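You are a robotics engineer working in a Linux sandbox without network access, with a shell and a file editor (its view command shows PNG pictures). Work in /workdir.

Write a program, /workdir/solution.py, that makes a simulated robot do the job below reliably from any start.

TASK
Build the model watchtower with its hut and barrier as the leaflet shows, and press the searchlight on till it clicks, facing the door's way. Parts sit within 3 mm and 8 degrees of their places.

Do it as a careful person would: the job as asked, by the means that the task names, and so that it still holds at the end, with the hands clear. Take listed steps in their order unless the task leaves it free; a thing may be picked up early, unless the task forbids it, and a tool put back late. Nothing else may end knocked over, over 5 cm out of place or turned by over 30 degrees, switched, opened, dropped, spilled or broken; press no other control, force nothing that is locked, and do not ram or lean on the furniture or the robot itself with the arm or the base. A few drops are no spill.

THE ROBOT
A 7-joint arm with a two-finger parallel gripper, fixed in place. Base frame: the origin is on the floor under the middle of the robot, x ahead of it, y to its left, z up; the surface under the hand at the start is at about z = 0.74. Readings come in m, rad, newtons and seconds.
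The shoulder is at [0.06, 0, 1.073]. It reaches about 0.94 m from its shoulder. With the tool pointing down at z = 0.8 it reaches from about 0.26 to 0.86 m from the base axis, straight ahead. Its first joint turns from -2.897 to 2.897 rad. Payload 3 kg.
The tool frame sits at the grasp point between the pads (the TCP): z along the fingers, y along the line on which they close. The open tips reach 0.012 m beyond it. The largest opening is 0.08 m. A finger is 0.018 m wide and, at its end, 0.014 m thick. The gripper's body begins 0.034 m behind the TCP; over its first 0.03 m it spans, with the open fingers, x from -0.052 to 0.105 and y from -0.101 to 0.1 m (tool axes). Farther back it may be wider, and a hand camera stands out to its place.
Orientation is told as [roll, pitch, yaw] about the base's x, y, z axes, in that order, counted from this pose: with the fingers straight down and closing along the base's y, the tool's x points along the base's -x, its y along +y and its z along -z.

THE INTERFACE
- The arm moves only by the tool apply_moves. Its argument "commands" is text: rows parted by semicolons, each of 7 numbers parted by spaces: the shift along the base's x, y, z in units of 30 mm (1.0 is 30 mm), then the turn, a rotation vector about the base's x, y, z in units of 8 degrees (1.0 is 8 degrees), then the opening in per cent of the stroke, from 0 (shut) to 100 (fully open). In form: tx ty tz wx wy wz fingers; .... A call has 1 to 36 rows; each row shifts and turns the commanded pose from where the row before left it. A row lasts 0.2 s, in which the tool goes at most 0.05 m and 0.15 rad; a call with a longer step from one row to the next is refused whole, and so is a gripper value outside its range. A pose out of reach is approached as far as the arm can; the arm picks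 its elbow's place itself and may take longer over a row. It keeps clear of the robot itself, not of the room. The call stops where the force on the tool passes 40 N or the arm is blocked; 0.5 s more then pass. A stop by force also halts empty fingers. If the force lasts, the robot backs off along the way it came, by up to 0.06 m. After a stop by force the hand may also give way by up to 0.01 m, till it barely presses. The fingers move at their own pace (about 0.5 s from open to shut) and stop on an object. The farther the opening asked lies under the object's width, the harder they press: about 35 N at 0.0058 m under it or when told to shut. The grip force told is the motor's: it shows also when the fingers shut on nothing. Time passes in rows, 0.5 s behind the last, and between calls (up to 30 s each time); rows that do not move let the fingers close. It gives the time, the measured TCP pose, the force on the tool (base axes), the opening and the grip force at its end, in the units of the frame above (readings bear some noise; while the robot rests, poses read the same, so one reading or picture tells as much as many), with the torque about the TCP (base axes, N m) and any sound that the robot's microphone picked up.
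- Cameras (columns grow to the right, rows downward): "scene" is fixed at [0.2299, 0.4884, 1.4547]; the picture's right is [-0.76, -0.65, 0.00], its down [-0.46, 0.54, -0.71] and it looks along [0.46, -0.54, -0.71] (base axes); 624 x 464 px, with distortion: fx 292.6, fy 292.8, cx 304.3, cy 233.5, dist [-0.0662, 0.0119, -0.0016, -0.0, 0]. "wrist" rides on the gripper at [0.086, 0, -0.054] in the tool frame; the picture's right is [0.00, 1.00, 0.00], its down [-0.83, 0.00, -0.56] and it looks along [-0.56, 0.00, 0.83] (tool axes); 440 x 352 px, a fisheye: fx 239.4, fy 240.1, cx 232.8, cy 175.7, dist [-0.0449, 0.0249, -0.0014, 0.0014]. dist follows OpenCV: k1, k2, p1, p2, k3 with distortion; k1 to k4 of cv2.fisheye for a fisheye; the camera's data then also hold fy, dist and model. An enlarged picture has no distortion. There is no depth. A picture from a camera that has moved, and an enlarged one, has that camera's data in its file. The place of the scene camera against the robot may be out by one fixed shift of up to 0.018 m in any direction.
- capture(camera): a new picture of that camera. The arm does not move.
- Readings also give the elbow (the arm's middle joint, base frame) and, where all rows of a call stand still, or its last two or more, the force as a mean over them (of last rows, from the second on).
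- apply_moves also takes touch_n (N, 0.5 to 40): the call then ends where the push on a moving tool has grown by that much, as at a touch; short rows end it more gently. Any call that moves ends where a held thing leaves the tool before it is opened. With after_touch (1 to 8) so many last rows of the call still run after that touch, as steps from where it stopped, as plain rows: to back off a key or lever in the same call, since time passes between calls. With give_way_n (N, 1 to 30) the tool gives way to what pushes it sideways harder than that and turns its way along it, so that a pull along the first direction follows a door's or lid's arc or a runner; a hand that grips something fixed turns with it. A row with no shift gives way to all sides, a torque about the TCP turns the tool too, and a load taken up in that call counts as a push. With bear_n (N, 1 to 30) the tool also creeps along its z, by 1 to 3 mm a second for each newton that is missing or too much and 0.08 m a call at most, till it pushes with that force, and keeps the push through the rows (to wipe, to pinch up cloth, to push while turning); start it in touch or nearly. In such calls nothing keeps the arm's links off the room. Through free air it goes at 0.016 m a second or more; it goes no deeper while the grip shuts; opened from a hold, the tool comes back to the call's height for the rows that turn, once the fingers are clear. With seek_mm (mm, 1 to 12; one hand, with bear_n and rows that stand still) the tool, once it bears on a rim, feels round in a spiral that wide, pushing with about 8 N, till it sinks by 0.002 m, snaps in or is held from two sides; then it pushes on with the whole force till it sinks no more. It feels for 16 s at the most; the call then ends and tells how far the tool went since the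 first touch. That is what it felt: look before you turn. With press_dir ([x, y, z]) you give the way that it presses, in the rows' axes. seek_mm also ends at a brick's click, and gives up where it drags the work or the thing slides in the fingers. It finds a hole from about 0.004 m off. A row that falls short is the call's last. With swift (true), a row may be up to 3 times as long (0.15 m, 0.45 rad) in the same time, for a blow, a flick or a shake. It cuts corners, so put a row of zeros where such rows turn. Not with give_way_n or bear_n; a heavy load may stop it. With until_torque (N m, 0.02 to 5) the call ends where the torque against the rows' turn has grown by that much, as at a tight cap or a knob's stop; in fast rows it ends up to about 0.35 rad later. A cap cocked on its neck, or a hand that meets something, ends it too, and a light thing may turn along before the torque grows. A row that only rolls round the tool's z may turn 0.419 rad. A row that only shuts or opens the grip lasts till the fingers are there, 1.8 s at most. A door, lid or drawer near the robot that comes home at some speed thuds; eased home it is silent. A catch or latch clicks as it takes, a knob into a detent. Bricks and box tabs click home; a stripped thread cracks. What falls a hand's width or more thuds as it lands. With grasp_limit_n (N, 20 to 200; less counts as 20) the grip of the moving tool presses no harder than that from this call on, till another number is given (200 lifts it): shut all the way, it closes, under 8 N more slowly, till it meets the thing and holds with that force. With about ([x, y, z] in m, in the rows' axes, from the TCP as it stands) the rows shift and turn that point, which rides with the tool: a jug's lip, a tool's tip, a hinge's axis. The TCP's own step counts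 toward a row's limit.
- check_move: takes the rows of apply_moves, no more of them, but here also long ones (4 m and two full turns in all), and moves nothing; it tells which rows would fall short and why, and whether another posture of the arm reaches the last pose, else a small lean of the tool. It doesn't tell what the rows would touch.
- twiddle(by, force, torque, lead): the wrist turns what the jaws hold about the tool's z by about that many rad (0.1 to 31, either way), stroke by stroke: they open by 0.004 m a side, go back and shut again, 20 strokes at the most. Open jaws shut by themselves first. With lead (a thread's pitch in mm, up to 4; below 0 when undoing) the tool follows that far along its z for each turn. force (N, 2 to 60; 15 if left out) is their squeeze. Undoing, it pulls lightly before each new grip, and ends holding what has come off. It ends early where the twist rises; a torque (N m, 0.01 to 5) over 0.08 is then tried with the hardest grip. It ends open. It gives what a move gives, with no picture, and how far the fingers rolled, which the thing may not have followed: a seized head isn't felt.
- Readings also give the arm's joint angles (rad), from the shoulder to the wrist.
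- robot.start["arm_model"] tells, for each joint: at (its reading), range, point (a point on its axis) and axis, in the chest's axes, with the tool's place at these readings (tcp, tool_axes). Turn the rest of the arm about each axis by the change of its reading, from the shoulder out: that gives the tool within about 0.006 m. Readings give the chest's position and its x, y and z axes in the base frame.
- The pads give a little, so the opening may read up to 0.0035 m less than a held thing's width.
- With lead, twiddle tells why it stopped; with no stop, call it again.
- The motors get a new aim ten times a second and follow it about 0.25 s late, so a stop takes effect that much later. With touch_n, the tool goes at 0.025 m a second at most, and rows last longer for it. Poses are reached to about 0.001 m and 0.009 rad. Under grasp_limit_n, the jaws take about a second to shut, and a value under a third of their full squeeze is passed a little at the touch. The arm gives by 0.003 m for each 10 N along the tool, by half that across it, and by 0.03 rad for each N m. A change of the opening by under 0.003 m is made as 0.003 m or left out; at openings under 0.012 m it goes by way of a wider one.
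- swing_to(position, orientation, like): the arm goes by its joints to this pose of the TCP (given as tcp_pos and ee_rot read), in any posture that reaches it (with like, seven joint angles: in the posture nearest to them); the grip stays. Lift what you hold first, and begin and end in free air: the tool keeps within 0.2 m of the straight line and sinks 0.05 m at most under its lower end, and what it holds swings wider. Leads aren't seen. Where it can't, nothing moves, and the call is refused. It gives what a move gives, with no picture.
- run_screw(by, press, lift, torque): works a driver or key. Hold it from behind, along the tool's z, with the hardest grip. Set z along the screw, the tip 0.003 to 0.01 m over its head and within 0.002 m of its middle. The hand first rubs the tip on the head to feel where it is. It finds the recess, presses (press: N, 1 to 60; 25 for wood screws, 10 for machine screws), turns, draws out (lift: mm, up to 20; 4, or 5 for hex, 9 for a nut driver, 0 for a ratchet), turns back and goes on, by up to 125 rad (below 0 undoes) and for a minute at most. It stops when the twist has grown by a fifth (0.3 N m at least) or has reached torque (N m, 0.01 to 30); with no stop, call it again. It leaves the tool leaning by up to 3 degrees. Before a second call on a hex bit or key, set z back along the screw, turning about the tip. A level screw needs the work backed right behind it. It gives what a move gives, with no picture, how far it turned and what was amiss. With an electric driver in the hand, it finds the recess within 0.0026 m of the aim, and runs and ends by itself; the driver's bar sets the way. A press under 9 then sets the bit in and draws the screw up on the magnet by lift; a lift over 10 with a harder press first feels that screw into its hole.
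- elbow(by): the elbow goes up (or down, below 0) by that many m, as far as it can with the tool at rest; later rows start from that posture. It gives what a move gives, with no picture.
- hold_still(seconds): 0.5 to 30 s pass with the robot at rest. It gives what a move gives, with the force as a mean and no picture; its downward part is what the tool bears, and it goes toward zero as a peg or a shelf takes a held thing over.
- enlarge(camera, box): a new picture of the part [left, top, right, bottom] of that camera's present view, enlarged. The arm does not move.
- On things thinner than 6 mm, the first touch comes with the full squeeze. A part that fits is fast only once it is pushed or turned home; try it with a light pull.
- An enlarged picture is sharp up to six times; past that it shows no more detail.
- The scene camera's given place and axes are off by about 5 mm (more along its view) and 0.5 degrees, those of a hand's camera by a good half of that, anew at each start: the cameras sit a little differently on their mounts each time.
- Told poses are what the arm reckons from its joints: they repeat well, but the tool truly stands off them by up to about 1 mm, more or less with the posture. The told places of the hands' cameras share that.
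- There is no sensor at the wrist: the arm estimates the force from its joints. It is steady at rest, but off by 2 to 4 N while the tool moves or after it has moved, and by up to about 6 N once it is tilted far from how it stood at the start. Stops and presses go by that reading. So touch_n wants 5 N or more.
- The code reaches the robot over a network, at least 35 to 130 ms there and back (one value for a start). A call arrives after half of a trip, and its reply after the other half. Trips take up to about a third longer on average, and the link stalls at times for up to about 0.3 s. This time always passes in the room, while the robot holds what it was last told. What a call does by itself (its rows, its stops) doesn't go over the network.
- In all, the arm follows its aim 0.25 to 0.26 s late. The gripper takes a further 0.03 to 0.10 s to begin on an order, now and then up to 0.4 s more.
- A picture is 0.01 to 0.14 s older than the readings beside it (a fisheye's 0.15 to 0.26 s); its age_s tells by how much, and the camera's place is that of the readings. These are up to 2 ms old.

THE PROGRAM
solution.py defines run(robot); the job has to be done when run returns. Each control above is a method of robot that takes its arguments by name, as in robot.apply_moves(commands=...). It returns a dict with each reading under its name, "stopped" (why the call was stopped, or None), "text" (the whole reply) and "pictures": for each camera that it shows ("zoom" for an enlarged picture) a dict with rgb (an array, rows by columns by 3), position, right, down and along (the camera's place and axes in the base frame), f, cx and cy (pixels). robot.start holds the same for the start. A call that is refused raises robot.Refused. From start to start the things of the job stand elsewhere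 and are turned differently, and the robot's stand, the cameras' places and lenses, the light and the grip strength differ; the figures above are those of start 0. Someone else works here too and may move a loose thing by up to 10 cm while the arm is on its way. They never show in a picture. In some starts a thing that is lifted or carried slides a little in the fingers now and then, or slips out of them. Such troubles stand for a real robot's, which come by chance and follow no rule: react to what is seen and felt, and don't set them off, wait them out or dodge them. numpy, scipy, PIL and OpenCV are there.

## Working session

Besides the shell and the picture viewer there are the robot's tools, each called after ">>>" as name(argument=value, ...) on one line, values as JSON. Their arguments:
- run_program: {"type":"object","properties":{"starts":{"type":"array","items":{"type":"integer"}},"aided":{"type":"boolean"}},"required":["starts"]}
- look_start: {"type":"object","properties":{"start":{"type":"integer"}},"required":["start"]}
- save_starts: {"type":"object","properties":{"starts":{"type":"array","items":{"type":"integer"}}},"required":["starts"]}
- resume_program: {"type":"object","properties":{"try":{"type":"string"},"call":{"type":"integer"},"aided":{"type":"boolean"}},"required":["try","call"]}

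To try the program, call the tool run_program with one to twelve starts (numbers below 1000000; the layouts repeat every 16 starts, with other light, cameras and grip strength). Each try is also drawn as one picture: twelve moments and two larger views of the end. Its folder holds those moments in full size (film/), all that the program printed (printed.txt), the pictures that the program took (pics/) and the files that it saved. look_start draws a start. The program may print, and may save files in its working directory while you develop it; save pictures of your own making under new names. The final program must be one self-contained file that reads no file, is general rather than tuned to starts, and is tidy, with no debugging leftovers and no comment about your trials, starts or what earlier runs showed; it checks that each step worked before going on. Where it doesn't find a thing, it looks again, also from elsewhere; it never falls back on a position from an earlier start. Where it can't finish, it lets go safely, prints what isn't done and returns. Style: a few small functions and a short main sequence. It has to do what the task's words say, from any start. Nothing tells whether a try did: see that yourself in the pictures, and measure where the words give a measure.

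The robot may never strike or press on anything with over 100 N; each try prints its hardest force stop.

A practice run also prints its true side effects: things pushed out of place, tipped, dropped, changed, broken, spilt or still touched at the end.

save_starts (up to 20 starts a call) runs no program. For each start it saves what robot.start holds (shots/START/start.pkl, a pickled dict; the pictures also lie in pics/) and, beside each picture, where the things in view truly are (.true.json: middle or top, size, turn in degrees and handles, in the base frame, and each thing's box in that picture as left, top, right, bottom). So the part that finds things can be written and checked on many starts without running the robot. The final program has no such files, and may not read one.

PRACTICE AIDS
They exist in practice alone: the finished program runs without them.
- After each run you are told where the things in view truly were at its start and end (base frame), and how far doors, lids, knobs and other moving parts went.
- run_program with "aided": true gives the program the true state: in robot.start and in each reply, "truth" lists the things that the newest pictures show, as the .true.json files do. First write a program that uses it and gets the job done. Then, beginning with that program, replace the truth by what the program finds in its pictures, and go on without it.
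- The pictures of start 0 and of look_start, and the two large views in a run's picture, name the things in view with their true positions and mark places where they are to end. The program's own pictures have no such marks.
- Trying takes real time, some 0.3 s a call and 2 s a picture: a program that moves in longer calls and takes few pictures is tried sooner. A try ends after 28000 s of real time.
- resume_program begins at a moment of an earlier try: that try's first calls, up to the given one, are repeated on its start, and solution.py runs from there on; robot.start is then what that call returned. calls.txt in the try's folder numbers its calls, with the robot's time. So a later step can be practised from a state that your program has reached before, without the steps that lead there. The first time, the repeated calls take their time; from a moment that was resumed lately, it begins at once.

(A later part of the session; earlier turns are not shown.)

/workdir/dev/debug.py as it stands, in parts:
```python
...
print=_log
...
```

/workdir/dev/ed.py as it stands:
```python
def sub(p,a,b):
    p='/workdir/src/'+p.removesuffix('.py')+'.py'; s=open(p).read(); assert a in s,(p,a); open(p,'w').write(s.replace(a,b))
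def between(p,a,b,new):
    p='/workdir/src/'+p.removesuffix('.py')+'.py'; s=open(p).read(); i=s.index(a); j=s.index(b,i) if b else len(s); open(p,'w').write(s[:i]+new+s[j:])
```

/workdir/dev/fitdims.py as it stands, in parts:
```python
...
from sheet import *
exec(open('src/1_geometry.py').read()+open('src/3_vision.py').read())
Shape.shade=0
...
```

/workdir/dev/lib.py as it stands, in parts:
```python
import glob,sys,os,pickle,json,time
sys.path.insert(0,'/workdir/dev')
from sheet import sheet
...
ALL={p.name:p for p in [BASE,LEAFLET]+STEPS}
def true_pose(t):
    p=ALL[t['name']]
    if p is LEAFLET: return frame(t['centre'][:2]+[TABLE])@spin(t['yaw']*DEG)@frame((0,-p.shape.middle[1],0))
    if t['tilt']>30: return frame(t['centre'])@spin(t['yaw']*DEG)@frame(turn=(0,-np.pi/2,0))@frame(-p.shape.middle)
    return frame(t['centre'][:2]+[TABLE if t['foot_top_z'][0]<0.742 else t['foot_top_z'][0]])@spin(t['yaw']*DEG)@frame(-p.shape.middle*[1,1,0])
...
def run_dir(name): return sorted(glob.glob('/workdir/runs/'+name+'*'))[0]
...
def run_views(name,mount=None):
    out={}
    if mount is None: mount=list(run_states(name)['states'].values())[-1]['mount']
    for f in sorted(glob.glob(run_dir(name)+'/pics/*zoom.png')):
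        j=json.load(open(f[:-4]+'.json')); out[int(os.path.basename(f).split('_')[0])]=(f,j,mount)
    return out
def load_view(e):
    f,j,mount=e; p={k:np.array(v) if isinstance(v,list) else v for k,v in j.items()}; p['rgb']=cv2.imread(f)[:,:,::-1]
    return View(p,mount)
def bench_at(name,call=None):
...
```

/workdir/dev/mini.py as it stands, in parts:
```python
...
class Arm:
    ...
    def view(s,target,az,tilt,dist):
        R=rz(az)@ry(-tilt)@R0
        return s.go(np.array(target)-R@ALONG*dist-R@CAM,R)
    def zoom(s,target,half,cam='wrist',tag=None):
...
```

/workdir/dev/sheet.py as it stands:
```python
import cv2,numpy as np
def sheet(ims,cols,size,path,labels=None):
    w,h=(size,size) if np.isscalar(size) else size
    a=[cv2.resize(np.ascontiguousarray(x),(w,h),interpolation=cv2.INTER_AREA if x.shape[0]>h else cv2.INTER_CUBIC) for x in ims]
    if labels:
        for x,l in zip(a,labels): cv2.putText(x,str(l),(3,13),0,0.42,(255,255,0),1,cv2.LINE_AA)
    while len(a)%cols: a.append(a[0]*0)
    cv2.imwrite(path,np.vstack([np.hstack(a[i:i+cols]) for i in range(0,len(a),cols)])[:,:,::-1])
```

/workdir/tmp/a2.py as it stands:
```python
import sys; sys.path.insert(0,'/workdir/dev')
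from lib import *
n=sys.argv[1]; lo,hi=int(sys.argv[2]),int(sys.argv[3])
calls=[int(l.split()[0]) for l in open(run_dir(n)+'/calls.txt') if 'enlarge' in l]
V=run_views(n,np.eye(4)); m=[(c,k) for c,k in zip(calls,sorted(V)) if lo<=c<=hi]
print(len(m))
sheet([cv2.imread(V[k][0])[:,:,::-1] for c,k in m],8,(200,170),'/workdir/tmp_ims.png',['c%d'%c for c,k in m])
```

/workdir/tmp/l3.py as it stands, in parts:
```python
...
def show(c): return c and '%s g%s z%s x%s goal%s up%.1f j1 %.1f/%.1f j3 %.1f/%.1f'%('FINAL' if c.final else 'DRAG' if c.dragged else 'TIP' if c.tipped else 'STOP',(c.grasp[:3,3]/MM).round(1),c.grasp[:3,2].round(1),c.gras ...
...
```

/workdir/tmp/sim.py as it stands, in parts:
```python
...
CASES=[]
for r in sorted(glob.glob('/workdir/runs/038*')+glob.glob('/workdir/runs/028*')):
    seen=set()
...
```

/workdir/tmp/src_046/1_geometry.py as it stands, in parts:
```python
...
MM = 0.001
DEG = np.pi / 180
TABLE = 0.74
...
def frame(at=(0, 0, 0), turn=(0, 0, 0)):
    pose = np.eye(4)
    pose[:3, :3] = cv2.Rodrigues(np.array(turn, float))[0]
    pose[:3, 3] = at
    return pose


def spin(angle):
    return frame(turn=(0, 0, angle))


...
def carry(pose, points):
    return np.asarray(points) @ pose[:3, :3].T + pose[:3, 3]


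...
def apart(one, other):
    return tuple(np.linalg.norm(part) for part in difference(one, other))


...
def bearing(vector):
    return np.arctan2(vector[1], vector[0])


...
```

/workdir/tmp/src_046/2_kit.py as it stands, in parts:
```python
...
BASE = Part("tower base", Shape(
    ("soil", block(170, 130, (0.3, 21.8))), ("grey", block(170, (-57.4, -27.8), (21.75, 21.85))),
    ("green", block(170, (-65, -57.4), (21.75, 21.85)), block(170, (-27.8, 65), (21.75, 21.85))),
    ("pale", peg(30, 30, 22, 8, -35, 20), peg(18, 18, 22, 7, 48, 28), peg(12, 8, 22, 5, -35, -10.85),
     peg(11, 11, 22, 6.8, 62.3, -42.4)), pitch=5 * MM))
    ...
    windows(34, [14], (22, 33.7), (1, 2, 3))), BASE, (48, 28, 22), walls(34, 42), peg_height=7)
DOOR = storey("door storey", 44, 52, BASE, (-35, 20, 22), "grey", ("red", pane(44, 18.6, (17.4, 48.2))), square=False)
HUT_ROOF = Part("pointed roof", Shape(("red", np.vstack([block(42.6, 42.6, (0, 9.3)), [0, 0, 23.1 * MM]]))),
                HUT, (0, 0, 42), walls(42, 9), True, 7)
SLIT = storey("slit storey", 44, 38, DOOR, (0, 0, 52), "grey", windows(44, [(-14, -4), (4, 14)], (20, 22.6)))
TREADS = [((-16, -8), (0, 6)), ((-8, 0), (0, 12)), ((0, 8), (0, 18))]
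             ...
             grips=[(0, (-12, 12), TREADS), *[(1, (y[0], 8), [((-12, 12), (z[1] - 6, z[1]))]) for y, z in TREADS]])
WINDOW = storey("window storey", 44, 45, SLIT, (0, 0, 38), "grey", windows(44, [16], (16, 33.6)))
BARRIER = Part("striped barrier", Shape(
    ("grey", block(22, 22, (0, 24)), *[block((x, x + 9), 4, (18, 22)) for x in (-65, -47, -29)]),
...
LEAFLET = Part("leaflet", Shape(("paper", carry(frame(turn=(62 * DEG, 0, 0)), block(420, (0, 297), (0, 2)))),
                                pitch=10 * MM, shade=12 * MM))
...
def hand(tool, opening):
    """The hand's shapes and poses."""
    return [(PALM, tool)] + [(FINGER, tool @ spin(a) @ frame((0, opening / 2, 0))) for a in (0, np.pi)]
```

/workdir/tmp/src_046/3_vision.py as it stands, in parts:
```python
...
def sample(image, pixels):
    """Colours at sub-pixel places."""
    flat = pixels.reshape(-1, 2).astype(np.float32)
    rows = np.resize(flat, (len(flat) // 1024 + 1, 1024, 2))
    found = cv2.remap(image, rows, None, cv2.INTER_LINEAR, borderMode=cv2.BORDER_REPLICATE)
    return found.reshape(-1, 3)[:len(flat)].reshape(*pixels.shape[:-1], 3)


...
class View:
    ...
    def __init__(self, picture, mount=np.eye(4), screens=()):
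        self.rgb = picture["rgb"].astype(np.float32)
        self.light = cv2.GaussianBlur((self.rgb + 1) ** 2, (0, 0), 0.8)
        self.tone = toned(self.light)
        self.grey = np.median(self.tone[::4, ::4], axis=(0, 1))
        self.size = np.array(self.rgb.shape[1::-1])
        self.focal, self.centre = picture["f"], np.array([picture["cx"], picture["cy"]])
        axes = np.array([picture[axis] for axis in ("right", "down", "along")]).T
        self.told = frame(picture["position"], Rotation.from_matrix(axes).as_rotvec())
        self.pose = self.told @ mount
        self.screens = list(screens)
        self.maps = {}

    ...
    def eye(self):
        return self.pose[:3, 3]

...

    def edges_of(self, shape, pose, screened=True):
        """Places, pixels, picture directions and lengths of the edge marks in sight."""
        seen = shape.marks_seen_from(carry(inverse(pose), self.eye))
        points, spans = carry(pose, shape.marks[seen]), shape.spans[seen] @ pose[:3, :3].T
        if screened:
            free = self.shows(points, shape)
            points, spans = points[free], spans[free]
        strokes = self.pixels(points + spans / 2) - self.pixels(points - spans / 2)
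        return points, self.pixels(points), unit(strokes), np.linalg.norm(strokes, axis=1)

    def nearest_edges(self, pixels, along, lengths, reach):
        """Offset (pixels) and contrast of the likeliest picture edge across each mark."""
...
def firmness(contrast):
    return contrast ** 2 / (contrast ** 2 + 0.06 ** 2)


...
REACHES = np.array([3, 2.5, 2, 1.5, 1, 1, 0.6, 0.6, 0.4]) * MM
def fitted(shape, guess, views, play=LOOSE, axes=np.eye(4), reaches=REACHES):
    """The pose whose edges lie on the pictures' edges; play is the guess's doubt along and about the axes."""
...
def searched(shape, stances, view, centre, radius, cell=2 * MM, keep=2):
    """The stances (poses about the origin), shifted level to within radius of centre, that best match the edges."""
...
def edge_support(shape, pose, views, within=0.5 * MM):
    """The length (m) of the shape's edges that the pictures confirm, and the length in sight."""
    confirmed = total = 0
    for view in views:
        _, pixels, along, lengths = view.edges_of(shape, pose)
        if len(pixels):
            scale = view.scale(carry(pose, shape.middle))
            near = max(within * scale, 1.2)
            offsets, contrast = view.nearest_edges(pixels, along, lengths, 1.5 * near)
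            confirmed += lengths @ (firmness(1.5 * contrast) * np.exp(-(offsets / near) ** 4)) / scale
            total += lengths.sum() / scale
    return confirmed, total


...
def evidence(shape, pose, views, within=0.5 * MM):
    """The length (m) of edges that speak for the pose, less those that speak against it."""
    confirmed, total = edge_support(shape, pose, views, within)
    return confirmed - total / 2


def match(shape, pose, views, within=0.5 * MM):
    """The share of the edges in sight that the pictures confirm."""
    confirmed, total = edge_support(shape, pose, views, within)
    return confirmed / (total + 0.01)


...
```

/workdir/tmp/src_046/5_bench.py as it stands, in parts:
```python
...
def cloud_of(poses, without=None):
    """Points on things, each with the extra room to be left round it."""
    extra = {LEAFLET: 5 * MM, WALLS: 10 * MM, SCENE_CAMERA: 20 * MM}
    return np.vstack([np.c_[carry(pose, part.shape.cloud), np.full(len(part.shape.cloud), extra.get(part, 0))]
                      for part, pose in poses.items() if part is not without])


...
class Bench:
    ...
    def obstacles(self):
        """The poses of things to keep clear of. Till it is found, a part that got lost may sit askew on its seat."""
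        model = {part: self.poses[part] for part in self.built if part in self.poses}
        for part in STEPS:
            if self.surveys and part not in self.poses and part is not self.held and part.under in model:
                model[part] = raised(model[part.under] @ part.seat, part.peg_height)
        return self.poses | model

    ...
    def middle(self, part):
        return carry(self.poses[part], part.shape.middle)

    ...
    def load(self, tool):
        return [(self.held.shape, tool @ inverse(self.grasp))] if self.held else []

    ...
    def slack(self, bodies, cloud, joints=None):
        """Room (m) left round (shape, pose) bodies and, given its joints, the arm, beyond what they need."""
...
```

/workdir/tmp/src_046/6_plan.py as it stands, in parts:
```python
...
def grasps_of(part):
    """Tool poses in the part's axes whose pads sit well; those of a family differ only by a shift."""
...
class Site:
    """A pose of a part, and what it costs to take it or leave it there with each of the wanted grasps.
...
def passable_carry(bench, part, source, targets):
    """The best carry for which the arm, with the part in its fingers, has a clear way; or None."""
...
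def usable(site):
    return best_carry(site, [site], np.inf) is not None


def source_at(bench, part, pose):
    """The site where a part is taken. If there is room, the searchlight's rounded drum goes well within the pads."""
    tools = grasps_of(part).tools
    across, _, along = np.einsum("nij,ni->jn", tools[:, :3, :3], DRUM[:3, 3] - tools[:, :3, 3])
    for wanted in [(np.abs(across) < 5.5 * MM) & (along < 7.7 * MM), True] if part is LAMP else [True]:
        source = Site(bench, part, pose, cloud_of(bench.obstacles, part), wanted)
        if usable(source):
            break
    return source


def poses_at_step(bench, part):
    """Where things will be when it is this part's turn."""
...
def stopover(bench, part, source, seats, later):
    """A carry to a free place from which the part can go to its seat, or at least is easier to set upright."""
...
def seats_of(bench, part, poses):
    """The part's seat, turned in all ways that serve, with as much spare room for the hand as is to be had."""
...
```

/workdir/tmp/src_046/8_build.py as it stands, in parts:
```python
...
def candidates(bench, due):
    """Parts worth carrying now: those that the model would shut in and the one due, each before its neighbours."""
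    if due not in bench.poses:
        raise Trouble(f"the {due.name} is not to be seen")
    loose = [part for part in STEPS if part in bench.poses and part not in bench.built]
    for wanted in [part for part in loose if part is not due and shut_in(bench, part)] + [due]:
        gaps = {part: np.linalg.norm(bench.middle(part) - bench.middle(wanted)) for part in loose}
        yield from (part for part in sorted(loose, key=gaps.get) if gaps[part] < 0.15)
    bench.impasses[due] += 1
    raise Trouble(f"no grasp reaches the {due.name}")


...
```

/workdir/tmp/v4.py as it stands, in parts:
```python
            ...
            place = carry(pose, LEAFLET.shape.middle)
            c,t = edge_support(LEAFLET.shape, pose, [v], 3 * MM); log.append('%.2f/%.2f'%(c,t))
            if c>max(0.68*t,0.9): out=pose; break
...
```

```bash
cd /workdir; cut -c1-170 runs/051_start230/log.txt | head -70; grep -c . runs/051_start230/log.txt; grep TROUBLE runs/051_start230/log.txt | cut -c1-150
```

```text
  ~170 like [ 0.8 -0.   0.   2.2  0.   1.  -1.5] got [ 0.4 -0.   0.4  2.2  0.   1.  -1.5] from [ 0.   0.1 -0.   2.2 -0.1  0.8 -0.8]
  ~173 like [ 0.5  0.   0.   2.1  0.   1.  -1.5] got [ 0.3  0.   0.2  2.1 -0.   1.  -1.5] from [ 0.4 -0.   0.4  2.2  0.   1.  -1.5]
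  ~244 like [ 1.1  0.   0.   2.1 -0.   1.   1.7] got [ 0.8  0.   0.3  2.1 -0.   1.   1.7] from [ 0.6  0.1  0.1  2.1 -0.   1.   0.9]
299 637s plan door stair None cpu263
302 651s plan lookout cabin STOP grasp [ 0.  0. 27.] z[ 0.5 -0.  -0.9] x[ 0.9 -0.   0.5] span54 open70/70 goal[575.4  71.8 743.1] up1.0 j3 0.0/0.7 cpu265
308 662s take lookout cabin [-0.4  0.3  0.1] [-0.  -0.  -0.2] m0.58/0.51 [646.5 634.2 762.2] 
311 668s grip 0.1 28.3 [-1.1, -0.4, 0.4]
317 676s held lookout cabin [0.1 0.7 0.8] [-0.2  0.2 -0.2] m0.70/0.62
319 679s held lookout cabin [-0.1  0.2  0.4] [-0.1  0.2 -0. ] m0.82/0.62
319 679s aim [ 0.3 -0.1  0.3] [ 0.  -0.2  0.1]
320 682s down T [-0.5  0.2 -2. ] [-0.3  0.2 -0.1] [-0.2, 1.4, -0.5]
324 685s after lookout cabin [-0.   0.1 -1.9] [-0.1 -0.2  0. ] m0.37/0.51 [575.3  71.9 763.2] 
328 691s after lookout cabin [-0.5 -0.5 -1.8] [-0.1  1.  -0.7] m0.43/1.25 [575.2  71.4 763.3] 
330 692s after lookout cabin [-0.6 -0.5 -2.2] [-0.6  0.6 -0.1] m0.54/2.12 [575.   71.6 762.9] 
  ~376 like [ 0.8 -0.   0.   2.2  0.   1.  -1.5] got [ 0.5 -0.   0.3  2.2  0.   1.  -1.5] from [-0.   0.1  0.   2.2 -0.1  0.8 -0.8]
  ~437 like [ 1.1  0.   0.   2.1 -0.   1.   1.7] got [ 0.8  0.   0.3  2.1 -0.   1.   1.7] from [ 0.6  0.1  0.2  2.1 -0.   1.   0.9]
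  ~439 like [ 0.9  0.1  0.   2.1 -0.   1.   1.6] got [ 0.7  0.1  0.2  2.1 -0.   1.   1.6] from [ 0.8  0.   0.3  2.1 -0.   1.   1.7]
486 1065s plan door stair DRAG grasp [ 0.7 -2.8 17. ] z[-0.4  0.3 -0.9] x[-0.7  0.5  0.5] span29 open43/43 goal[670.9 590.7 740. ] up1.0 j3 0.0/0.0 cpu441
494 1082s take door stair [-1.  -0.2 -0. ] [-0.  -0.   0.3] m0.90/0.17 [721.5 568.8 749. ] 
497 1088s grip -13.9 17.4 [-0.9, 0.1, 4.3]
  ~638 like [ 1.1  0.   0.   2.1 -0.   1.   1.7] got [ 0.9  0.   0.3  2.1 -0.   1.   1.7] from [ 0.7  0.1  0.1  2.1 -0.   1.   0.9]
705 1579s plan door stair DRAG grasp [ 5.  -3.4 17. ] z[-0.3 -0.  -0.9] x[-0.9 -0.1  0.3] span24 open38/38 goal[616.6 616.6 740. ] up1.0 j3 0.0/0.0 cpu675
713 1596s take door stair [-1.6 -0.1 -0.1] [-0.  -0.  -0.1] m0.90/0.23 [669.  600.2 748.9] 
716 1601s grip -0.9 28.4 [-0.2, 0.1, -0.4]
  ~842 like [ 1.1  0.   0.   2.1 -0.   1.   1.7] got [ 0.9  0.   0.3  2.1 -0.   1.   1.7] from [ 0.7  0.1  0.1  2.1 -0.   1.   0.9]
899 2037s plan door stair DRAG grasp [ 5.8  2.2 25. ] z[-0.3  0.  -0.9] x[ 0.9 -0.1 -0.3] span13 open27/27 goal[560.5 633.  740. ] up1.0 j3 0.0/0.0 cpu889
903 2054s take door stair [-0.4 -0.7 -0. ] [ 0. -0. -0.] m0.80/0.23 [614.9 619.1 749. ] 
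906 2060s grip -5.9 28.0 [-0.4, 0.9, 1.3]
  ~1048 like [ 1.1  0.   0.   2.1 -0.   1.   1.7] got [ 0.9  0.   0.3  2.1 -0.   1.   1.7] from [ 0.6  0.1  0.1  2.1 -0.   1.   0.9]
1101 2515s plan sentry hut FINAL grasp [ 0.   0.  30.8] z[ 0.  0. -1.] x[-1.  0.  0.] span34 open50/50 goal[492.3 485.1 762. ] up1.0 j3 0.0/0.0 cpu1097
1105 2524s take sentry hut [ 0.7  0.2 -0.1] [-0.   0.  -0.3] m0.92/0.40 [523.2 590.4 764.5] 
1108 2529s grip 0.0 28.5 [0.5, 1.2, -0.8]
1112 2533s held sentry hut [-0.4  0.1  0. ] [-0.5 -0.1  0. ] m0.89/0.39
1112 2533s support tower base [-0.2  1.2 -0.8] [-0.1  0.3 -0.1] m0.80/1.72 [531.8 447.4 754.4] 
1114 2537s held sentry hut [-0.6 -0.7  0.1] [-0.1  0.4  0.2] m0.90/0.39
1114 2537s support tower base [ 0.6 -0.5  0.1] [-0.1  0.   0.1] m0.90/0.46 [532.4 446.9 754.6] 
1114 2537s aim [0.3 0.1 0.2] [ 0.3 -0.  -0.5]
1115 2539s down T [-0.3  0.1  5.8] [ 0.4  0.3 -0. ] [0.6, 0.1, 0.2]
1117 2540s held sentry hut [0.3 0.3 0.2] [-0.1  0.1  0. ] m0.92/0.39
1117 2540s support tower base [0.2 0.2 0.2] [-0.  0. -0.] m0.90/0.46 [532.6 447.2 754.7] 
1117 2540s aim [-0.4  1.4 -0.1] [-0.3 -0.4  0. ]
1118 2543s down T [ 0.5 -0.5  6.9] [-0.   0.  -0.1] [1.0, 1.2, -0.2]
1120 2544s held sentry hut [-0.1 -0.5 -0.2] [-0.1 -0.1  0. ] m0.91/0.39
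1120 2544s support tower base [-0.  -0.2 -0.1] [-0.  0.  0.] m0.87/0.46 [532.6 447.1 754.6] 
1120 2544s aim [ 1.4 -2.6  0.5] [0.  0.  0.1]
1121 2546s down T [-0.   0.6  6.8] [-0.  -0.  -0.1] [1.1, 1.2, 0.1]
1123 2547s held sentry hut [-0.1  0.6 -0.1] [0.1 0.1 0. ] m0.91/0.39
1123 2547s support tower base [-0.2 -0.  -0. ] [-0.  0.  0.] m0.91/0.43 [532.5 447.1 754.6] 
1123 2547s aim [-2.2  0.   0.3] [-0.1  0.1  0.2]
1124 2550s down T [ 0.9 -0.1  0.7] [-0.3  0.   0.4] [0.3, 1.0, 0.5]
1128 2554s after sentry hut [-0.4 -0.3  0.1] [-0.4 -0.   0.5] m0.88/0.39 [491.9 485.  786.6] 
1131 2558s after sentry hut [-0.3 -0.6  0.4] [-0.3 -0.1  0.4] m0.78/0.78 [492.  484.7 786.9] 
  ~1178 like [ 0.6  0.  -0.   2.2 -0.1  0.9 -0.6] got [ 0.3  0.   0.2  2.2 -0.1  0.9 -0.6] from [ 0.2  0.1  0.1  2.3 -0.2  0.7  0.2]
  ~1179 like [ 0.8 -0.   0.   2.2  0.   1.  -1.5] got [ 0.4 -0.   0.3  2.2  0.   1.  -1.5] from [ 0.3  0.   0.2  2.2 -0.1  0.9 -0.6]
Traceback (most recent call last):
  File "solution.py", line 1881, in run
    try: _run(_Robot(robot))
         ~~~~^^^^^^^^^^^^^^^
  File "solution.py", line 1807, in run
    build(bench)
    ~~~~~^^^^^^^
  File "solution.py", line 1792, in build
    advance(bench)
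    ~~~~~~~^^^^^^^
  File "solution.py", line 1766, in advance
    find_lost(bench)
    ~~~~~~~~~^^^^^^^
  File "solution.py", line 1423, in find_lost
    survey(bench, next(iter(bench.lost.values())), turn)
    ~~~~~~^^^^^^^^^^^^^^^^^^^^^^^^^^^^^^^^^^^^^^^^^^^^^^
91
```

```bash
cd /workdir; rm -f tmp_ims.png; OMP_NUM_THREADS=1 python tmp/a2.py 051_start230 45 190
```

```text
52
```

View /workdir/tmp_ims.png

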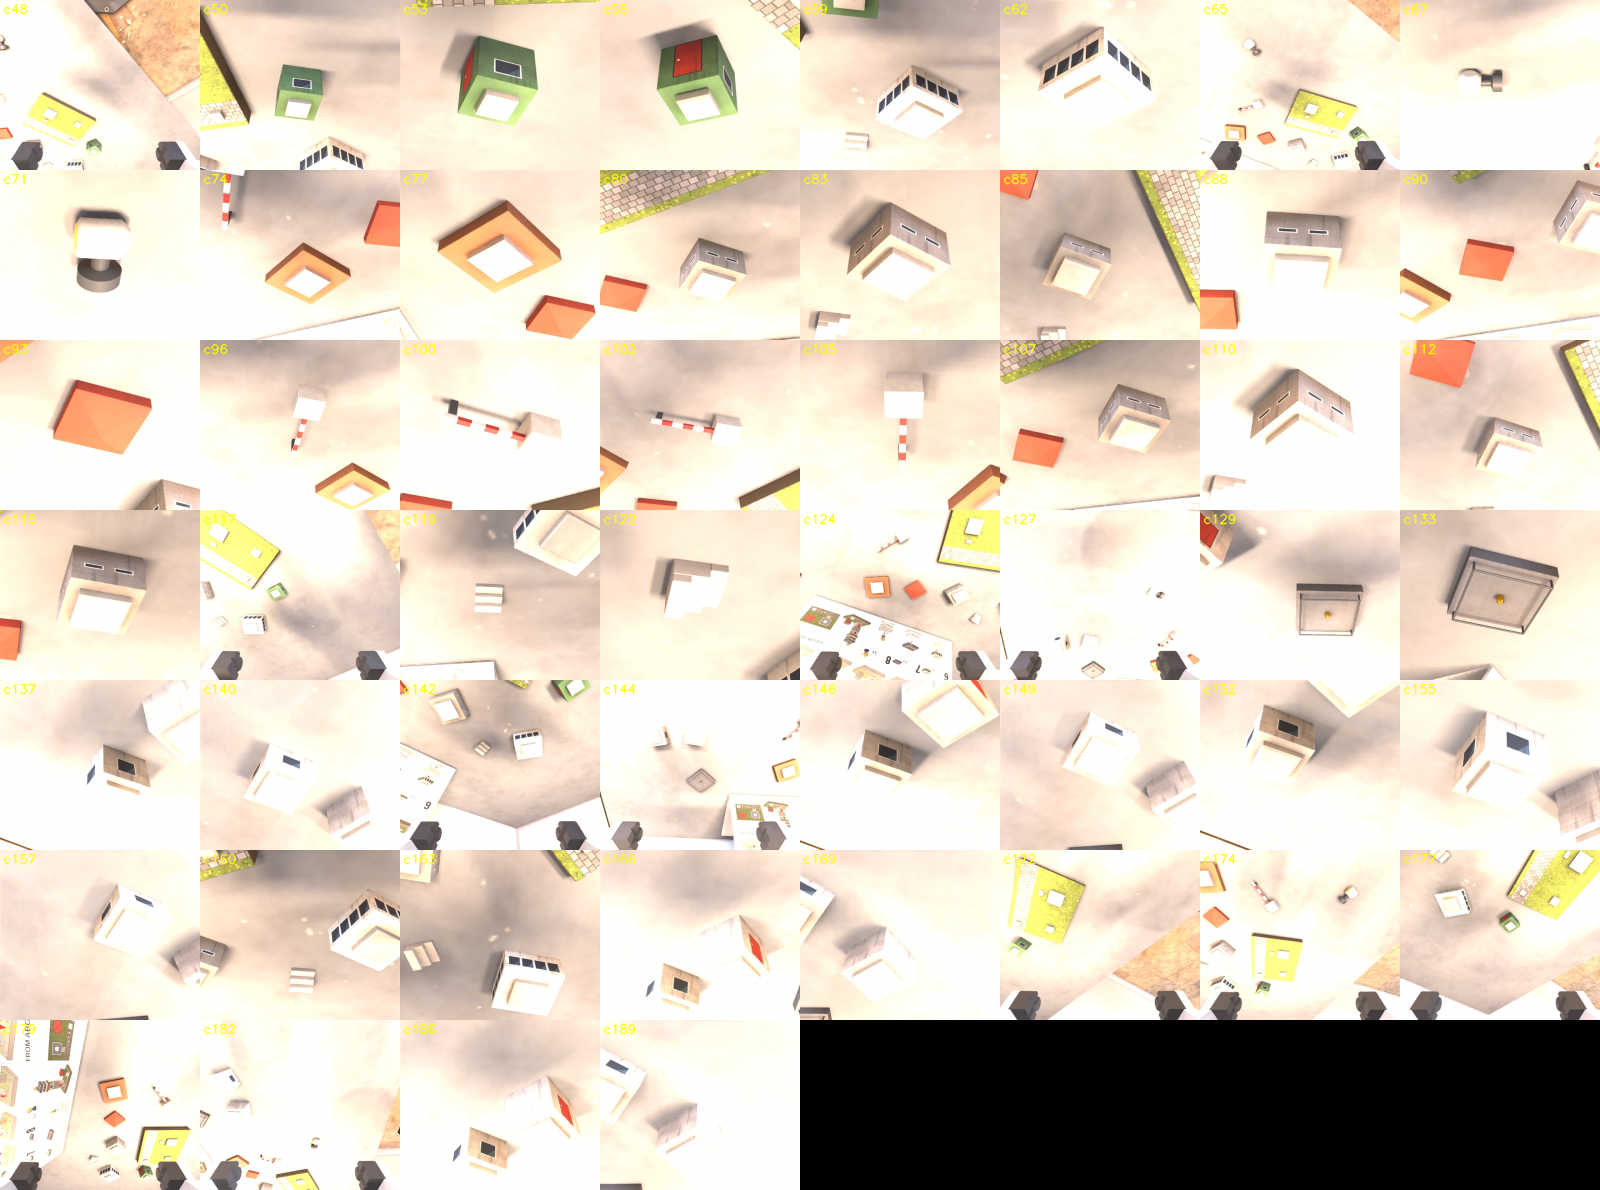

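```bash
cd /workdir; cat > tmp/v5.py <<'E'
import sys; sys.path.insert(0,'/workdir/dev')
from lib import *
import lib
n='051_start230'
T={t['name']:t for c in ('scene','wrist') for t in json.load(open(f'/workdir/shots/230/pics/000_{c}.true.json'))['things']}
calls=[int(l.split()[0]) for l in open(run_dir(n)+'/calls.txt') if 'enlarge' in l]
V=run_views(n); m=dict(zip(calls,sorted(V)))
def support2(shape,pose,view,level,gain,within=0.5*MM):
    _, pixels, along, lengths = view.edges_of(shape, pose)
    scale = view.scale(carry(pose, shape.middle)); near = max(within * scale, 1.2)
    offsets, contrast = view.nearest_edges(pixels, along, lengths, 1.5 * near)
    glare=cv2.erode(view.rgb,np.ones((5,5)))
    blind=sample(glare,pixels)
    blind=(blind.min(1)>level) if gain==0 else (np.sort(blind,1)[:,1]>level)
    ok=firmness(1.5*contrast)*np.exp(-(offsets/near)**4)
    return lengths@ok/scale, lengths@np.where(blind,ok,1)/scale
for c,name in [(80,'slit storey'),(83,'slit storey'),(88,'slit storey'),(110,'slit storey'),(96,'striped barrier'),(100,'striped barrier'),(105,'striped barrier'),(137,'window storey'),(140,'window storey'),(146,'window storey'),(152,'window storey'),(155,'window storey'),(166,'door storey'),(169,'door storey'),(186,'door storey'),(189,'door storey'),(59,'lookout cabin'),(62,'lookout cabin'),(122,'door stair')]:
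    v=load_view(V[m[c]]); p=ALL[name]; pose=fitted(p.shape,true_pose(T[name]),[v])
    s='%d %-15s e%.1f m%.2f'%(c,name,apart(pose,true_pose(T[name]))[0]*1e3,match(p.shape,pose,[v]))
    for level,g in ((250,0),(240,0),(225,0),(250,1),(240,1),(225,1)):
        a,t=support2(p.shape,pose,v,level,g); s+='  %.2f/%.2f'%(a/(t+.01),t)
    print(s)
v=load_view(V[m[169]]); print(v.rgb[::55,::55].astype(int)[:5,:5].reshape(5,-1))
E
OMP_NUM_THREADS=1 python tmp/v5.py
```

```text
80 slit storey     e0.3 m0.67  0.72/0.58  0.72/0.58  0.77/0.55  0.76/0.55  0.82/0.51  0.87/0.48
83 slit storey     e1.8 m0.61  0.67/0.57  0.72/0.53  0.79/0.48  0.81/0.47  0.86/0.44  0.87/0.44
88 slit storey     e1.7 m0.50  0.72/0.35  0.80/0.31  0.82/0.30  0.84/0.30  0.86/0.29  0.86/0.29
110 slit storey     e1.4 m0.48  0.78/0.38  0.81/0.37  0.83/0.36  0.82/0.37  0.82/0.36  0.87/0.34
96 striped barrier e1.5 m0.61  0.61/0.40  0.61/0.40  0.63/0.39  0.62/0.39  0.63/0.39  0.66/0.38
100 striped barrier e1.9 m0.64  0.73/0.39  0.75/0.37  0.79/0.36  0.76/0.37  0.79/0.36  0.82/0.34
105 striped barrier e1.6 m0.76  0.76/0.38  0.76/0.38  0.77/0.38  0.76/0.38  0.77/0.38  0.79/0.37
137 window storey   e1.9 m0.42  0.80/0.35  0.83/0.33  0.86/0.32  0.84/0.33  0.85/0.32  0.88/0.31
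140 window storey   e1.7 m0.42  0.59/0.47  0.67/0.41  0.76/0.36  0.72/0.38  0.76/0.36  0.81/0.34
146 window storey   e2.0 m0.46  0.66/0.46  0.76/0.39  0.81/0.37  0.82/0.36  0.85/0.35  0.89/0.34
152 window storey   e2.0 m0.57  0.68/0.56  0.75/0.51  0.82/0.46  0.79/0.48  0.84/0.45  0.89/0.42
155 window storey   e1.1 m0.47  0.65/0.48  0.77/0.40  0.83/0.37  0.82/0.38  0.84/0.37  0.86/0.36
166 door storey     e1.1 m0.40  0.74/0.33  0.79/0.31  0.84/0.29  0.82/0.30  0.83/0.30  0.86/0.29
169 door storey     e0.8 m0.38  0.53/0.41  0.63/0.34  0.76/0.28  0.68/0.31  0.77/0.28  0.83/0.26
186 door storey     e0.9 m0.37  0.68/0.35  0.75/0.32  0.78/0.31  0.77/0.31  0.78/0.30  0.80/0.30
189 door storey     e0.9 m0.26  0.47/0.31  0.59/0.25  0.72/0.20  0.64/0.23  0.69/0.21  0.76/0.19
59 lookout cabin   e1.7 m0.67  0.75/0.82  0.82/0.75  0.83/0.73  0.83/0.74  0.84/0.73  0.86/0.71
62 lookout cabin   e1.6 m0.60  0.76/0.72  0.84/0.65  0.88/0.62  0.88/0.62  0.89/0.61  0.92/0.59
122 door stair      e0.9 m0.69  0.78/0.20  0.79/0.20  0.79/0.20  0.79/0.20  0.82/0.19  0.84/0.18
[[255 249 231 254 233 217 251 223 208 250 225 210 252 230 213]
 [255 236 222 254 233 217 254 243 225 255 240 223 254 244 228]
 [253 254 255 255 253 250 255 238 221 255 255 243 255 249 228]
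 [255 255 250 170 155 147 249 223 206 255 255 235 254 255 254]
 [255 255 236 253 228 211 200 182 173 192 174 172 255 255 250]]
```

```bash
cd /workdir; cat > tmp/e.py <<'E'
import sys; sys.path.insert(0,'/workdir/dev')
from ed import *
f='3_vision.py'
sub(f,'''        self.size = np.array(self.rgb.shape[1::-1])
''','''        self.darkest = cv2.erode(self.rgb, np.ones((5, 5)))
        self.size = np.array(self.rgb.shape[1::-1])
''')
sub(f,'''    def edges_of(self, shape, pose, screened=True):''','''    def glares(self, pixels):
        """Which pixels lie where the picture is washed out, so that no edge can show."""
        return np.median(sample(self.darkest, pixels), axis=1) > 245

    def edges_of(self, shape, pose, screened=True):''')
sub(f,'''            confirmed += lengths @ (firmness(1.5 * contrast) * np.exp(-(offsets / near) ** 4)) / scale
            total += lengths.sum() / scale
''','''            shares = firmness(1.5 * contrast) * np.exp(-(offsets / near) ** 4)
            confirmed += lengths @ shares / scale
            total += lengths @ np.where(view.glares(pixels), np.maximum(shares, 0.15), 1) / scale
''')
E
python tmp/e.py; cat > tmp/v6.py <<'E'
import sys; sys.path.insert(0,'/workdir/dev')
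from lib import *
n='051_start230'
calls=[int(l.split()[0]) for l in open(run_dir(n)+'/calls.txt') if 'enlarge' in l]
V=run_views(n,np.eye(4)); m=dict(zip(calls,sorted(V)))
b=bench_at(n); true=b.poses[LEAFLET]; it=iter(calls[2:]); print(calls[:16])
for turn in (0,-20,20,-40,40):
    side=bearing(b.middle(BASE))+turn*DEG
    place = carry(spin(side), (0.92, 0, TABLE + 0.13))
    turned = [spin(side + angle * DEG) @ frame((0, -0.07, TABLE)) for angle in range(-150, -29, 2)]
    for radius in (0.35,0.12):
        v=load_view(V[m[next(it)]])
        found = searched(LEAFLET.shape, turned, v, place, radius, 8 * MM, 4)
        pose = max((fitted(LEAFLET.shape, pose, [v], reaches=5 * REACHES) for pose in found), key=lambda pose: evidence(LEAFLET.shape, pose, [v], 3 * MM))
        place = carry(pose, LEAFLET.shape.middle)
        print(turn,'%.2f/%.2f'%edge_support(LEAFLET.shape, pose, [v], 3 * MM),'err %.0f'%(apart(pose,true)[0]*1e3))
# how much glare in ordinary runs
for r in sorted(glob.glob('/workdir/runs/046*'))+sorted(glob.glob('/workdir/runs/038*')):
    fs=sorted(glob.glob(r+'/pics/*zoom.png'))[1::6]
    g=[(np.median(cv2.erode(cv2.imread(f),np.ones((5,5))),2)>245).mean() for f in fs]
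    print(os.path.basename(r)[4:],'%.3f/%.2f'%(np.mean(g),np.max(g)),end='; ')
E
OMP_NUM_THREADS=1 python tmp/v6.py
cat > tmp/s5.py <<'E'
import sys; sys.path.insert(0,'/workdir/dev'); sys.path.insert(0,'/workdir/tmp')
from l3 import *
b=bench_at('046_start224',273); b.surveys=1; due=HUT_ROOF; p=b.poses[due]
others=cloud_of(b.obstacles,due)
for spare in (0,-1.5,-3,-4):
    src=Site(b,due,p,others,True,spare*MM); ok=usable(src); print(spare,ok)
    if ok:
        poses=poses_at_step(b,due); seats=seats_of(b,due,poses)
        c=passable_carry(b,due,src,seats) or stopover(b,due,src,seats,cloud_of(poses,due)); print(show(c))
        if c:
            for q,x in b.obstacles.items():
                s=b.slack(hand(p@c.grasp,c.taking),cloud_of({q:x}))
                if s<.012: print('   ',q.name,round(s*1e3,1))
E
OMP_NUM_THREADS=1 python tmp/s5.py
```

```text
[1, 4, 6, 8, 10, 12, 14, 16, 19, 21, 25, 27, 28, 32, 34, 37]
0 0.44/0.97 err 433
0 0.27/0.61 err 348
-20 0.55/0.92 err 6
-20 0.55/0.94 err 6
20 0.37/0.62 err 670
20 0.33/0.59 err 633
-40 0.41/0.60 err 434
-40 0.33/0.61 err 428
40 0.41/0.64 err 743
40 0.42/0.66 err 732
start224 0.000/0.00; start225 0.000/0.00; start226 0.000/0.00; start227 0.000/0.01; start228 0.000/0.00; start229 0.000/0.00; start230 0.642/0.79; start231 0.000/0.00; start232 0.000/0.00; start233 0.000/0.00; start234 0.002/0.04; start235 0.000/0.00; start212 0.000/0.00; start213 0.002/0.03; start214 0.000/0.00; start215 0.000/0.00; start216 0.000/0.00; start217 0.000/0.00; start218 0.001/0.01; start219 0.000/0.00; start220 0.000/0.00; start221 0.002/0.02; start222 0.000/0.00; start223 0.000/0.00; 0 False
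-1.5 False
-3 True
STOP g[ 0.  9. 18.] z[-0.  -0.2 -1. ] x[-0.  -1.   0.2] goal[0.69 0.28] up1.0 j1 0.4/0.4 j3 0.0/0.0
    scene camera 3.1
    tower base 3.1
    leaflet -2.3
    walls 3.1
    searchlight 3.1
    window storey 3.1
    tower ledge 3.1
    door stair 3.1
    striped barrier 3.1
    slit storey 3.1
    lookout cabin 3.1
    sentry hut -0.7
    door storey 3.1
    pointed roof 3.1
    railed roof 3.1
-4 True
STOP g[ 0.  9. 18.] z[-0.  -0.2 -1. ] x[-0.  -1.   0.2] goal[0.69 0.28] up1.0 j1 0.4/0.4 j3 0.0/0.0
    scene camera 3.1
    tower base 3.1
    leaflet -2.3
    walls 3.1
    searchlight 3.1
    window storey 3.1
    tower ledge 3.1
    door stair 3.1
    striped barrier 3.1
    slit storey 3.1
    lookout cabin 3.1
    sentry hut -0.7
    door storey 3.1
    pointed roof 3.1
    railed roof 3.1
```

```bash
cd /workdir; cat > tmp/e.py <<'E'
import sys; sys.path.insert(0,'/workdir/dev')
from ed import *
sub('6_plan.py','''    """The site where a part is taken. If there is room, the searchlight's rounded drum goes well within the pads."""
    tools = grasps_of(part).tools
''','''    """The site where a part is taken, with less spare room for the hand each time that no grasp has reached it.

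    If there is room, the searchlight's rounded drum goes well within the pads.
    """
    tools, spare = grasps_of(part).tools, -min(bench.impasses[part], 2) * 1.6 * MM
''')
sub('6_plan.py','''cloud_of(bench.obstacles, part), wanted)
''','''cloud_of(bench.obstacles, part), wanted, spare)
''')
sub('8_build.py','''    bench.impasses[due] += 1
''','''        bench.impasses[wanted] += 1
''')
E
python tmp/e.py; sed -n '/^def candidates/,/^def move_one/p' src/8_build.py; echo "046_start224 273" > dev/resume.txt; dev/mk.sh; cat dev/resume.py >> solution.py; cat dev/resume.py
```

```text
def candidates(bench, due):
    """Parts worth carrying now: those that the model would shut in and the one due, each before its neighbours."""
    if due not in bench.poses:
        raise Trouble(f"the {due.name} is not to be seen")
    loose = [part for part in STEPS if part in bench.poses and part not in bench.built]
    for wanted in [part for part in loose if part is not due and shut_in(bench, part)] + [due]:
        gaps = {part: np.linalg.norm(bench.middle(part) - bench.middle(wanted)) for part in loose}
        yield from (part for part in sorted(loose, key=gaps.get) if gaps[part] < 0.15)
        bench.impasses[wanted] += 1
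    raise Trouble(f"no grasp reaches the {due.name}")


def move_one(bench, due):

def _resumed(robot):
    import glob
    name,call=open('/workdir/dev/resume.txt').read().split()[:2]
    d=_pickle.load(open(glob.glob('/workdir/runs/'+name+'*')[0]+'/states.pkl','rb')); s=d['states'][int(call)]
    r=_Robot(robot); now=r.start; r.start=d['start']; b=Bench(r); _N[0]=int(call)
    A={p.name:p for p in STEPS+[BASE,LEAFLET,WALLS,SCENE_CAMERA]}|{'wall':WALLS}
    b.arm.state=now; b.arm.opening=min(STROKE,b.arm.width+0.001) if not s['held'] else s['span']-0.01
    b.poses={A[n]:p for n,p in s['poses'].items()}; b.mount=s['mount']; b.built=[A[n] for n in s['built']]; b.lost={A[n]:p for n,p in s['lost'].items()}
    b.surveys=1; b.held=s['held'] and A[s['held']]; b.grasp=s['grasp']; b.span=s['span']
    return b,d['start']
def run(robot):
    b,start=_resumed(robot)
    try: _go(b)
    except Exception: _log(_tb.format_exc()); _SUM.append('EXC '+_tb.format_exc()[-120:])
    finally:
        _print('built',len(b.built)-1,_SUM)
        _STATES[_N[0]]=_state()
        _pickle.dump((_IMS,_LAB),open('ims.pkl','wb')); _pickle.dump(dict(states=_STATES,start=start,truth=_T),open('states.pkl','wb'))
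def _go(b): build(b)
```

>>> resume_program(try="046_start224", call=273)

```text
start 224: the program ran to its end; ended at 2322 s after 927 calls; force stops 0; side effects: tower lamp is still touched; picture: runs/052_start224/film.png
truly, at the start (base frame, m): tower base middle [0.659, 0.324, 0.755], turned -87.0 degrees; door storey middle [0.787, 0.382, 0.77], turned 105.0 degrees; slit storey middle [0.783, 0.498, 0.763], turned -30.0 degrees; window storey middle [0.591, 0.113, 0.766], turned -86.0 degrees; tower ledge middle [0.501, 0.142, 0.751], turned -23.0 degrees; lookout cabin middle [0.699, 0.48, 0.762], turned 34.0 degrees; railed roof middle [0.76, 0.163, 0.752], turned -86.0 degrees; door stair middle [0.583, 0.47, 0.749], turned 14.0 degrees; sentry hut middle [0.519, 0.354, 0.764], turned 60.0 degrees; pointed roof middle [0.769, 0.272, 0.751], turned 83.0 degrees; striped barrier middle [0.65, 0.121, 0.752], turned -86.0 degrees; searchlight middle [0.422, 0.04, 0.75], turned -114.0 degrees
truly, at the end (base frame, m): tower base middle [0.659, 0.324, 0.755], turned -87.0 degrees; door storey middle [0.678, 0.36, 0.792], turned -87.0 degrees; slit storey middle [0.678, 0.36, 0.837], turned 3.0 degrees; window storey middle [0.677, 0.36, 0.878], turned -176.0 degrees; tower ledge middle [0.678, 0.361, 0.908], turned 4.0 degrees; lookout cabin middle [0.678, 0.36, 0.933], turned 4.0 degrees; railed roof middle [0.678, 0.36, 0.959], turned -86.0 degrees; door stair middle [0.643, 0.357, 0.771], turned -87.0 degrees; sentry hut middle [0.69, 0.278, 0.786], turned -87.0 degrees; pointed roof middle [0.69, 0.278, 0.815], turned -177.0 degrees; striped barrier middle [0.62, 0.286, 0.774], turned -87.0 degrees; searchlight middle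 [0.437, 0.378, 0.759], turned 41.0 degrees
built 10 ['#273 no grasp reaches the pointed roof', '#277 no grasp reaches the pointed roof', 'stop:stair', '#373 the window storey left the fingers', '#374 the arm stopped: stopped in row 2: the held thing left the t', 'drag:storey', 'drag:storey', 'stop:searchlight', "EXC  if _N[0]>1200: raise SystemError('dev calls')\n                   ^^^^^^^^^^^^^^^^^^^^^^^^^^^^^^\nSystemError: dev calls\n"]
```

```bash
cd /workdir; grep -E "plan|TROUBLE|seen" runs/052_start224/log.txt | cut -c1-150 | awk '{print}' | head -70
```

```text
273 475s plan pointed roof None cpu9
273 475s TROUBLE no grasp reaches the pointed roof
275 484s seen tower base [0.  0.6 0.5] [ 0.  -0.   0.2] m0.90/2.32 [660.3 323.5 755.6] 
277 484s plan pointed roof None cpu13
277 484s TROUBLE no grasp reaches the pointed roof
279 489s seen tower base [0.  0.6 0.5] [-0.  -0.   0.1] m0.90/2.32 [660.3 323.5 755.6] 
281 489s plan pointed roof FINAL grasp [ 0.  9. 18.] z[-0.  -0.2 -1. ] x[-0.  -1.   0.2] span42 open58/58 goal[690.9 276.5 804. ] up1.0 j3 0.0/0.0 cpu
301 522s plan slit storey FINAL grasp [ 0.  0. 32.] z[-0.  -0.3 -0.9] x[-0.  -0.9  0.3] span44 open60/60 goal[678.4 358.9 814. ] up1.0 j3 0.0/0.0 cpu2
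321 556s plan door stair STOP grasp [ 0.   0.5 16.5] z[ 0.  0. -1.] x[-0. -1.  0.] span24 open40/40 goal[536.2 240.7 741.8] up1.0 j3 0.0/0.7 cpu26
340 585s plan door stair FINAL grasp [ 0.  -8.5 18. ] z[-0.   0.5 -0.9] x[-0.   0.9  0.5] span24 open40/40 goal[647.6 357.2 762. ] up1.0 j3 0.0/0.7 cp
363 626s plan window storey FINAL grasp [ 0.   0.  30.7] z[ 0.  0. -1.] x[ 1. -0.  0.] span44 open60/60 goal[678.4 358.9 852. ] up1.0 j3 0.0/0.0 cpu35
373 641s TROUBLE the window storey left the fingers
374 642s TROUBLE the arm stopped: stopped in row 2: the held thing left the tool; the commanded pose is now the measured one
379 651s seen tower base [-0.   0.8  0.3] [ 0.  -0.2  0.2] m0.88/2.20 [660.2 323.7 755.4] 
1028 2031s seen slit storey [0. 0. 0.] [0. 0. 0.] m0.86/0.60 [678.5 360.1 836.4] 
1044 2051s plan window storey DRAG grasp [ 2.8 10.  26.8] z[-0.9 -0.5 -0.1] x[-0.5  0.9  0.1] span55 open69/69 goal[682.4 582.3 762.1] up0.0 j3 0.0/0.
1063 2083s plan window storey DRAG grasp [ 2.9 10.  26.5] z[-0.9 -0.3 -0. ] x[ 0.3 -0.9 -0.1] span55 open69/69 goal[637.2 543.9 762. ] up0.0 j3 0.0/0.
1085 2123s plan window storey FINAL grasp [ 3.7  0.  30.7] z[-0.9  0.  -0.3] x[-0.3  0.   0.9] span44 open60/60 goal[678.4 358.9 852. ] up1.0 j3 0.0/0
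1106 2157s plan striped barrier FINAL grasp [ 5.5  0.  21.5] z[-0.6  0.  -0.8] x[-0.8  0.   0.6] span22 open38/38 goal[621.4 258.3 762. ] up1.0 j3 0.0
1124 2187s plan tower ledge FINAL grasp [ 0.   0.  16.5] z[ 0.  0. -1.] x[-0.  1.  0.] span58 open74/74 goal[678.4 358.9 897. ] up1.0 j3 0.7/0.0 cpu58
1144 2220s plan lookout cabin FINAL grasp [ 0.  0. 24.] z[ 0.   0.2 -1. ] x[-0.  -1.  -0.2] span54 open70/70 goal[678.4 358.9 911. ] up1.0 j3 0.0/0.0 
1163 2249s plan railed roof FINAL grasp [ 0.  0. 15.] z[-0.  -0.2 -1. ] x[-0.  -1.   0.2] span58 open74/74 goal[678.4 358.9 947. ] up1.0 j3 0.0/0.0 cp
1183 2288s plan searchlight STOP grasp [ 7.5 -0.3 30.5] z[-0.6  0.  -0.8] x[ 0.8 -0.  -0.6] span23 open39/39 goal[437.6 377.3 741.8] up1.0 j3 0.0/0.0 
    (tip_out if plan.tipped else put)(bench, plan)
    let_go(bench, plan.leaving)
    (drag if plan.dragged else carry_out)(bench, part, plan)
    put_back(bench, taken, plan)
    approach(bench, raised(tool, 0.02), plan.postures[0])
```

```bash
cd /workdir; awk '$1>=363 && $1<=1050' runs/052_start224/log.txt | grep -v "^  ~" | cut -c1-170 | head -50; rm -f tmp_ims.png; sed -i 's/^calls=\(.*\)$/calls=\1/' tmp/a2.py; head -3 runs/052_start224/calls.txt; ls runs/052_start224/film
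```

```text
363 626s after door stair [1.3 0.4 0. ] [-0.   0.   0.3] m0.90/0.11 [644.8 357.4 771. ] 
363 626s plan window storey FINAL grasp [ 0.   0.  30.7] z[ 0.  0. -1.] x[ 1. -0.  0.] span44 open60/60 goal[678.4 358.9 852. ] up1.0 j3 0.0/0.0 cpu35
369 635s take window storey [ 0.9 -0.4  0.2] [-0.1  0.1  0.2] m0.83/0.51 [592.6 112.3 766.8] 
372 640s grip 0.0 35.7 [-0.2, -2.2, -0.5]
373 641s TROUBLE the window storey left the fingers
374 642s TROUBLE the arm stopped: stopped in row 2: the held thing left the tool; the commanded pose is now the measured one
379 651s seen tower base [-0.   0.8  0.3] [ 0.  -0.2  0.2] m0.88/2.20 [660.2 323.7 755.4] 
380 651s after door stair [ 1.5  1.2 -0.9] [0.4 0.2 0.6] m0.92/0.20 [645.1 358.1 770.1] 
381 651s after slit storey [-2.1  0.5  3.5] [0.5 0.1 0.2] m0.37/0.55 [676.3 359.2 840.5] 
383 654s after slit storey [-0.3  0.7  0.9] [-0.2 -0.4 -1.5] m0.43/1.01 [677.9 359.7 837.9] 
386 658s after slit storey [ 0.2  1.3 -0.3] [ 0.6  0.4 -0.7] m0.44/1.40 [678.7 359.9 836.7] 
390 665s after slit storey [-0.3  1.  -0.1] [0.4 0.5 0.1] m0.46/2.05 [678.2 359.7 836.9] 
391 665s after pointed roof [0.3 0.2 0.1] [-0.1 -0.  -0.5] m0.26/0.13 [691.2 276.7 815.6] 
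394 669s after pointed roof [0.3 1.3 0.3] [-0.1  0.3  0.2] m0.54/0.44 [691.2 277.8 815.8] 
395 669s after door storey [ 0.3  0.6 -0.9] [-0.2  0.2  0.1] m0.93/0.25 [678.7 359.6 791.1] 
1028 2031s seen slit storey [0. 0. 0.] [0. 0. 0.] m0.86/0.60 [678.5 360.1 836.4] 
1029 2031s after slit storey [ 0.1  1.3 -0.2] [ 0.2 -0.1  0.1] m0.88/0.55 [678.4 360.1 836.8] 
1044 2051s plan window storey DRAG grasp [ 2.8 10.  26.8] z[-0.9 -0.5 -0.1] x[-0.5  0.9  0.1] span55 open69/69 goal[682.4 582.3 762.1] up0.0 j3 0.0/0.0 cpu563
1048 2058s take window storey [-0.1 -1.3 -0.2] [ 0.3 -0.4 -0.8] m0.86/0.49 [750.4 534.5 761.9] 
1 0.1 s enlarge
2 1.2 s apply_moves
3 3.1 s swing_to
00_0s.png
01_48s.png
02_120s.png
03_203s.png
04_326s.png
05_509s.png
06_783s.png
07_967s.png
08_1201s.png
09_1481s.png
10_1931s.png
11_2322s.png
```

```bash
cd /workdir; cat > tmp/a3.py <<'E'
import sys; sys.path.insert(0,'/workdir/dev')
from lib import *
n=sys.argv[1]; lo,hi=int(sys.argv[2]),int(sys.argv[3]); cols=int(sys.argv[4]); w=1600//cols
calls=[int(l.split()[0]) for l in open(run_dir(n)+'/calls.txt') if 'enlarge' in l]
V=run_views(n,np.eye(4)); ks=sorted(V); calls=calls[-len(ks):]
m=[(c,k) for c,k in zip(calls,ks) if lo<=c<=hi]
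print(len(m),len(ks),len(calls))
sheet([cv2.imread(V[k][0])[:,:,::-1] for c,k in m],cols,(w,w),'/workdir/tmp_ims.png',['c%d'%c for c,k in m])
E
OMP_NUM_THREADS=1 python tmp/a3.py 052_start224 378 396 5; cp tmp_ims.png tmp/x1.png; cat dev/ims.py | head -20
```

```text
9 298 298
import sys,pickle,glob
sys.path.insert(0,'/workdir/dev')
from sheet import sheet
d=sorted(glob.glob('/workdir/runs/'+sys.argv[1]+'*'))[0]
I,L=pickle.load(open(d+'/ims.pkl','rb'))
import cv2; I=[cv2.imdecode(x,1) for x in I]
sel=[i for i,l in enumerate(L) if len(sys.argv)<3 or any(k in l for k in sys.argv[2].split(','))]
if len(sys.argv)>3: sel=sel[eval('slice(%s)'%sys.argv[3])]
n=len(sel); cols=min(n,6 if n>12 else 4 if n>6 else 3)
sheet([I[i] for i in sel],cols,min(450,1500//cols),'/workdir/tmp_ims.png',[L[i] for i in sel])
print(n)
```

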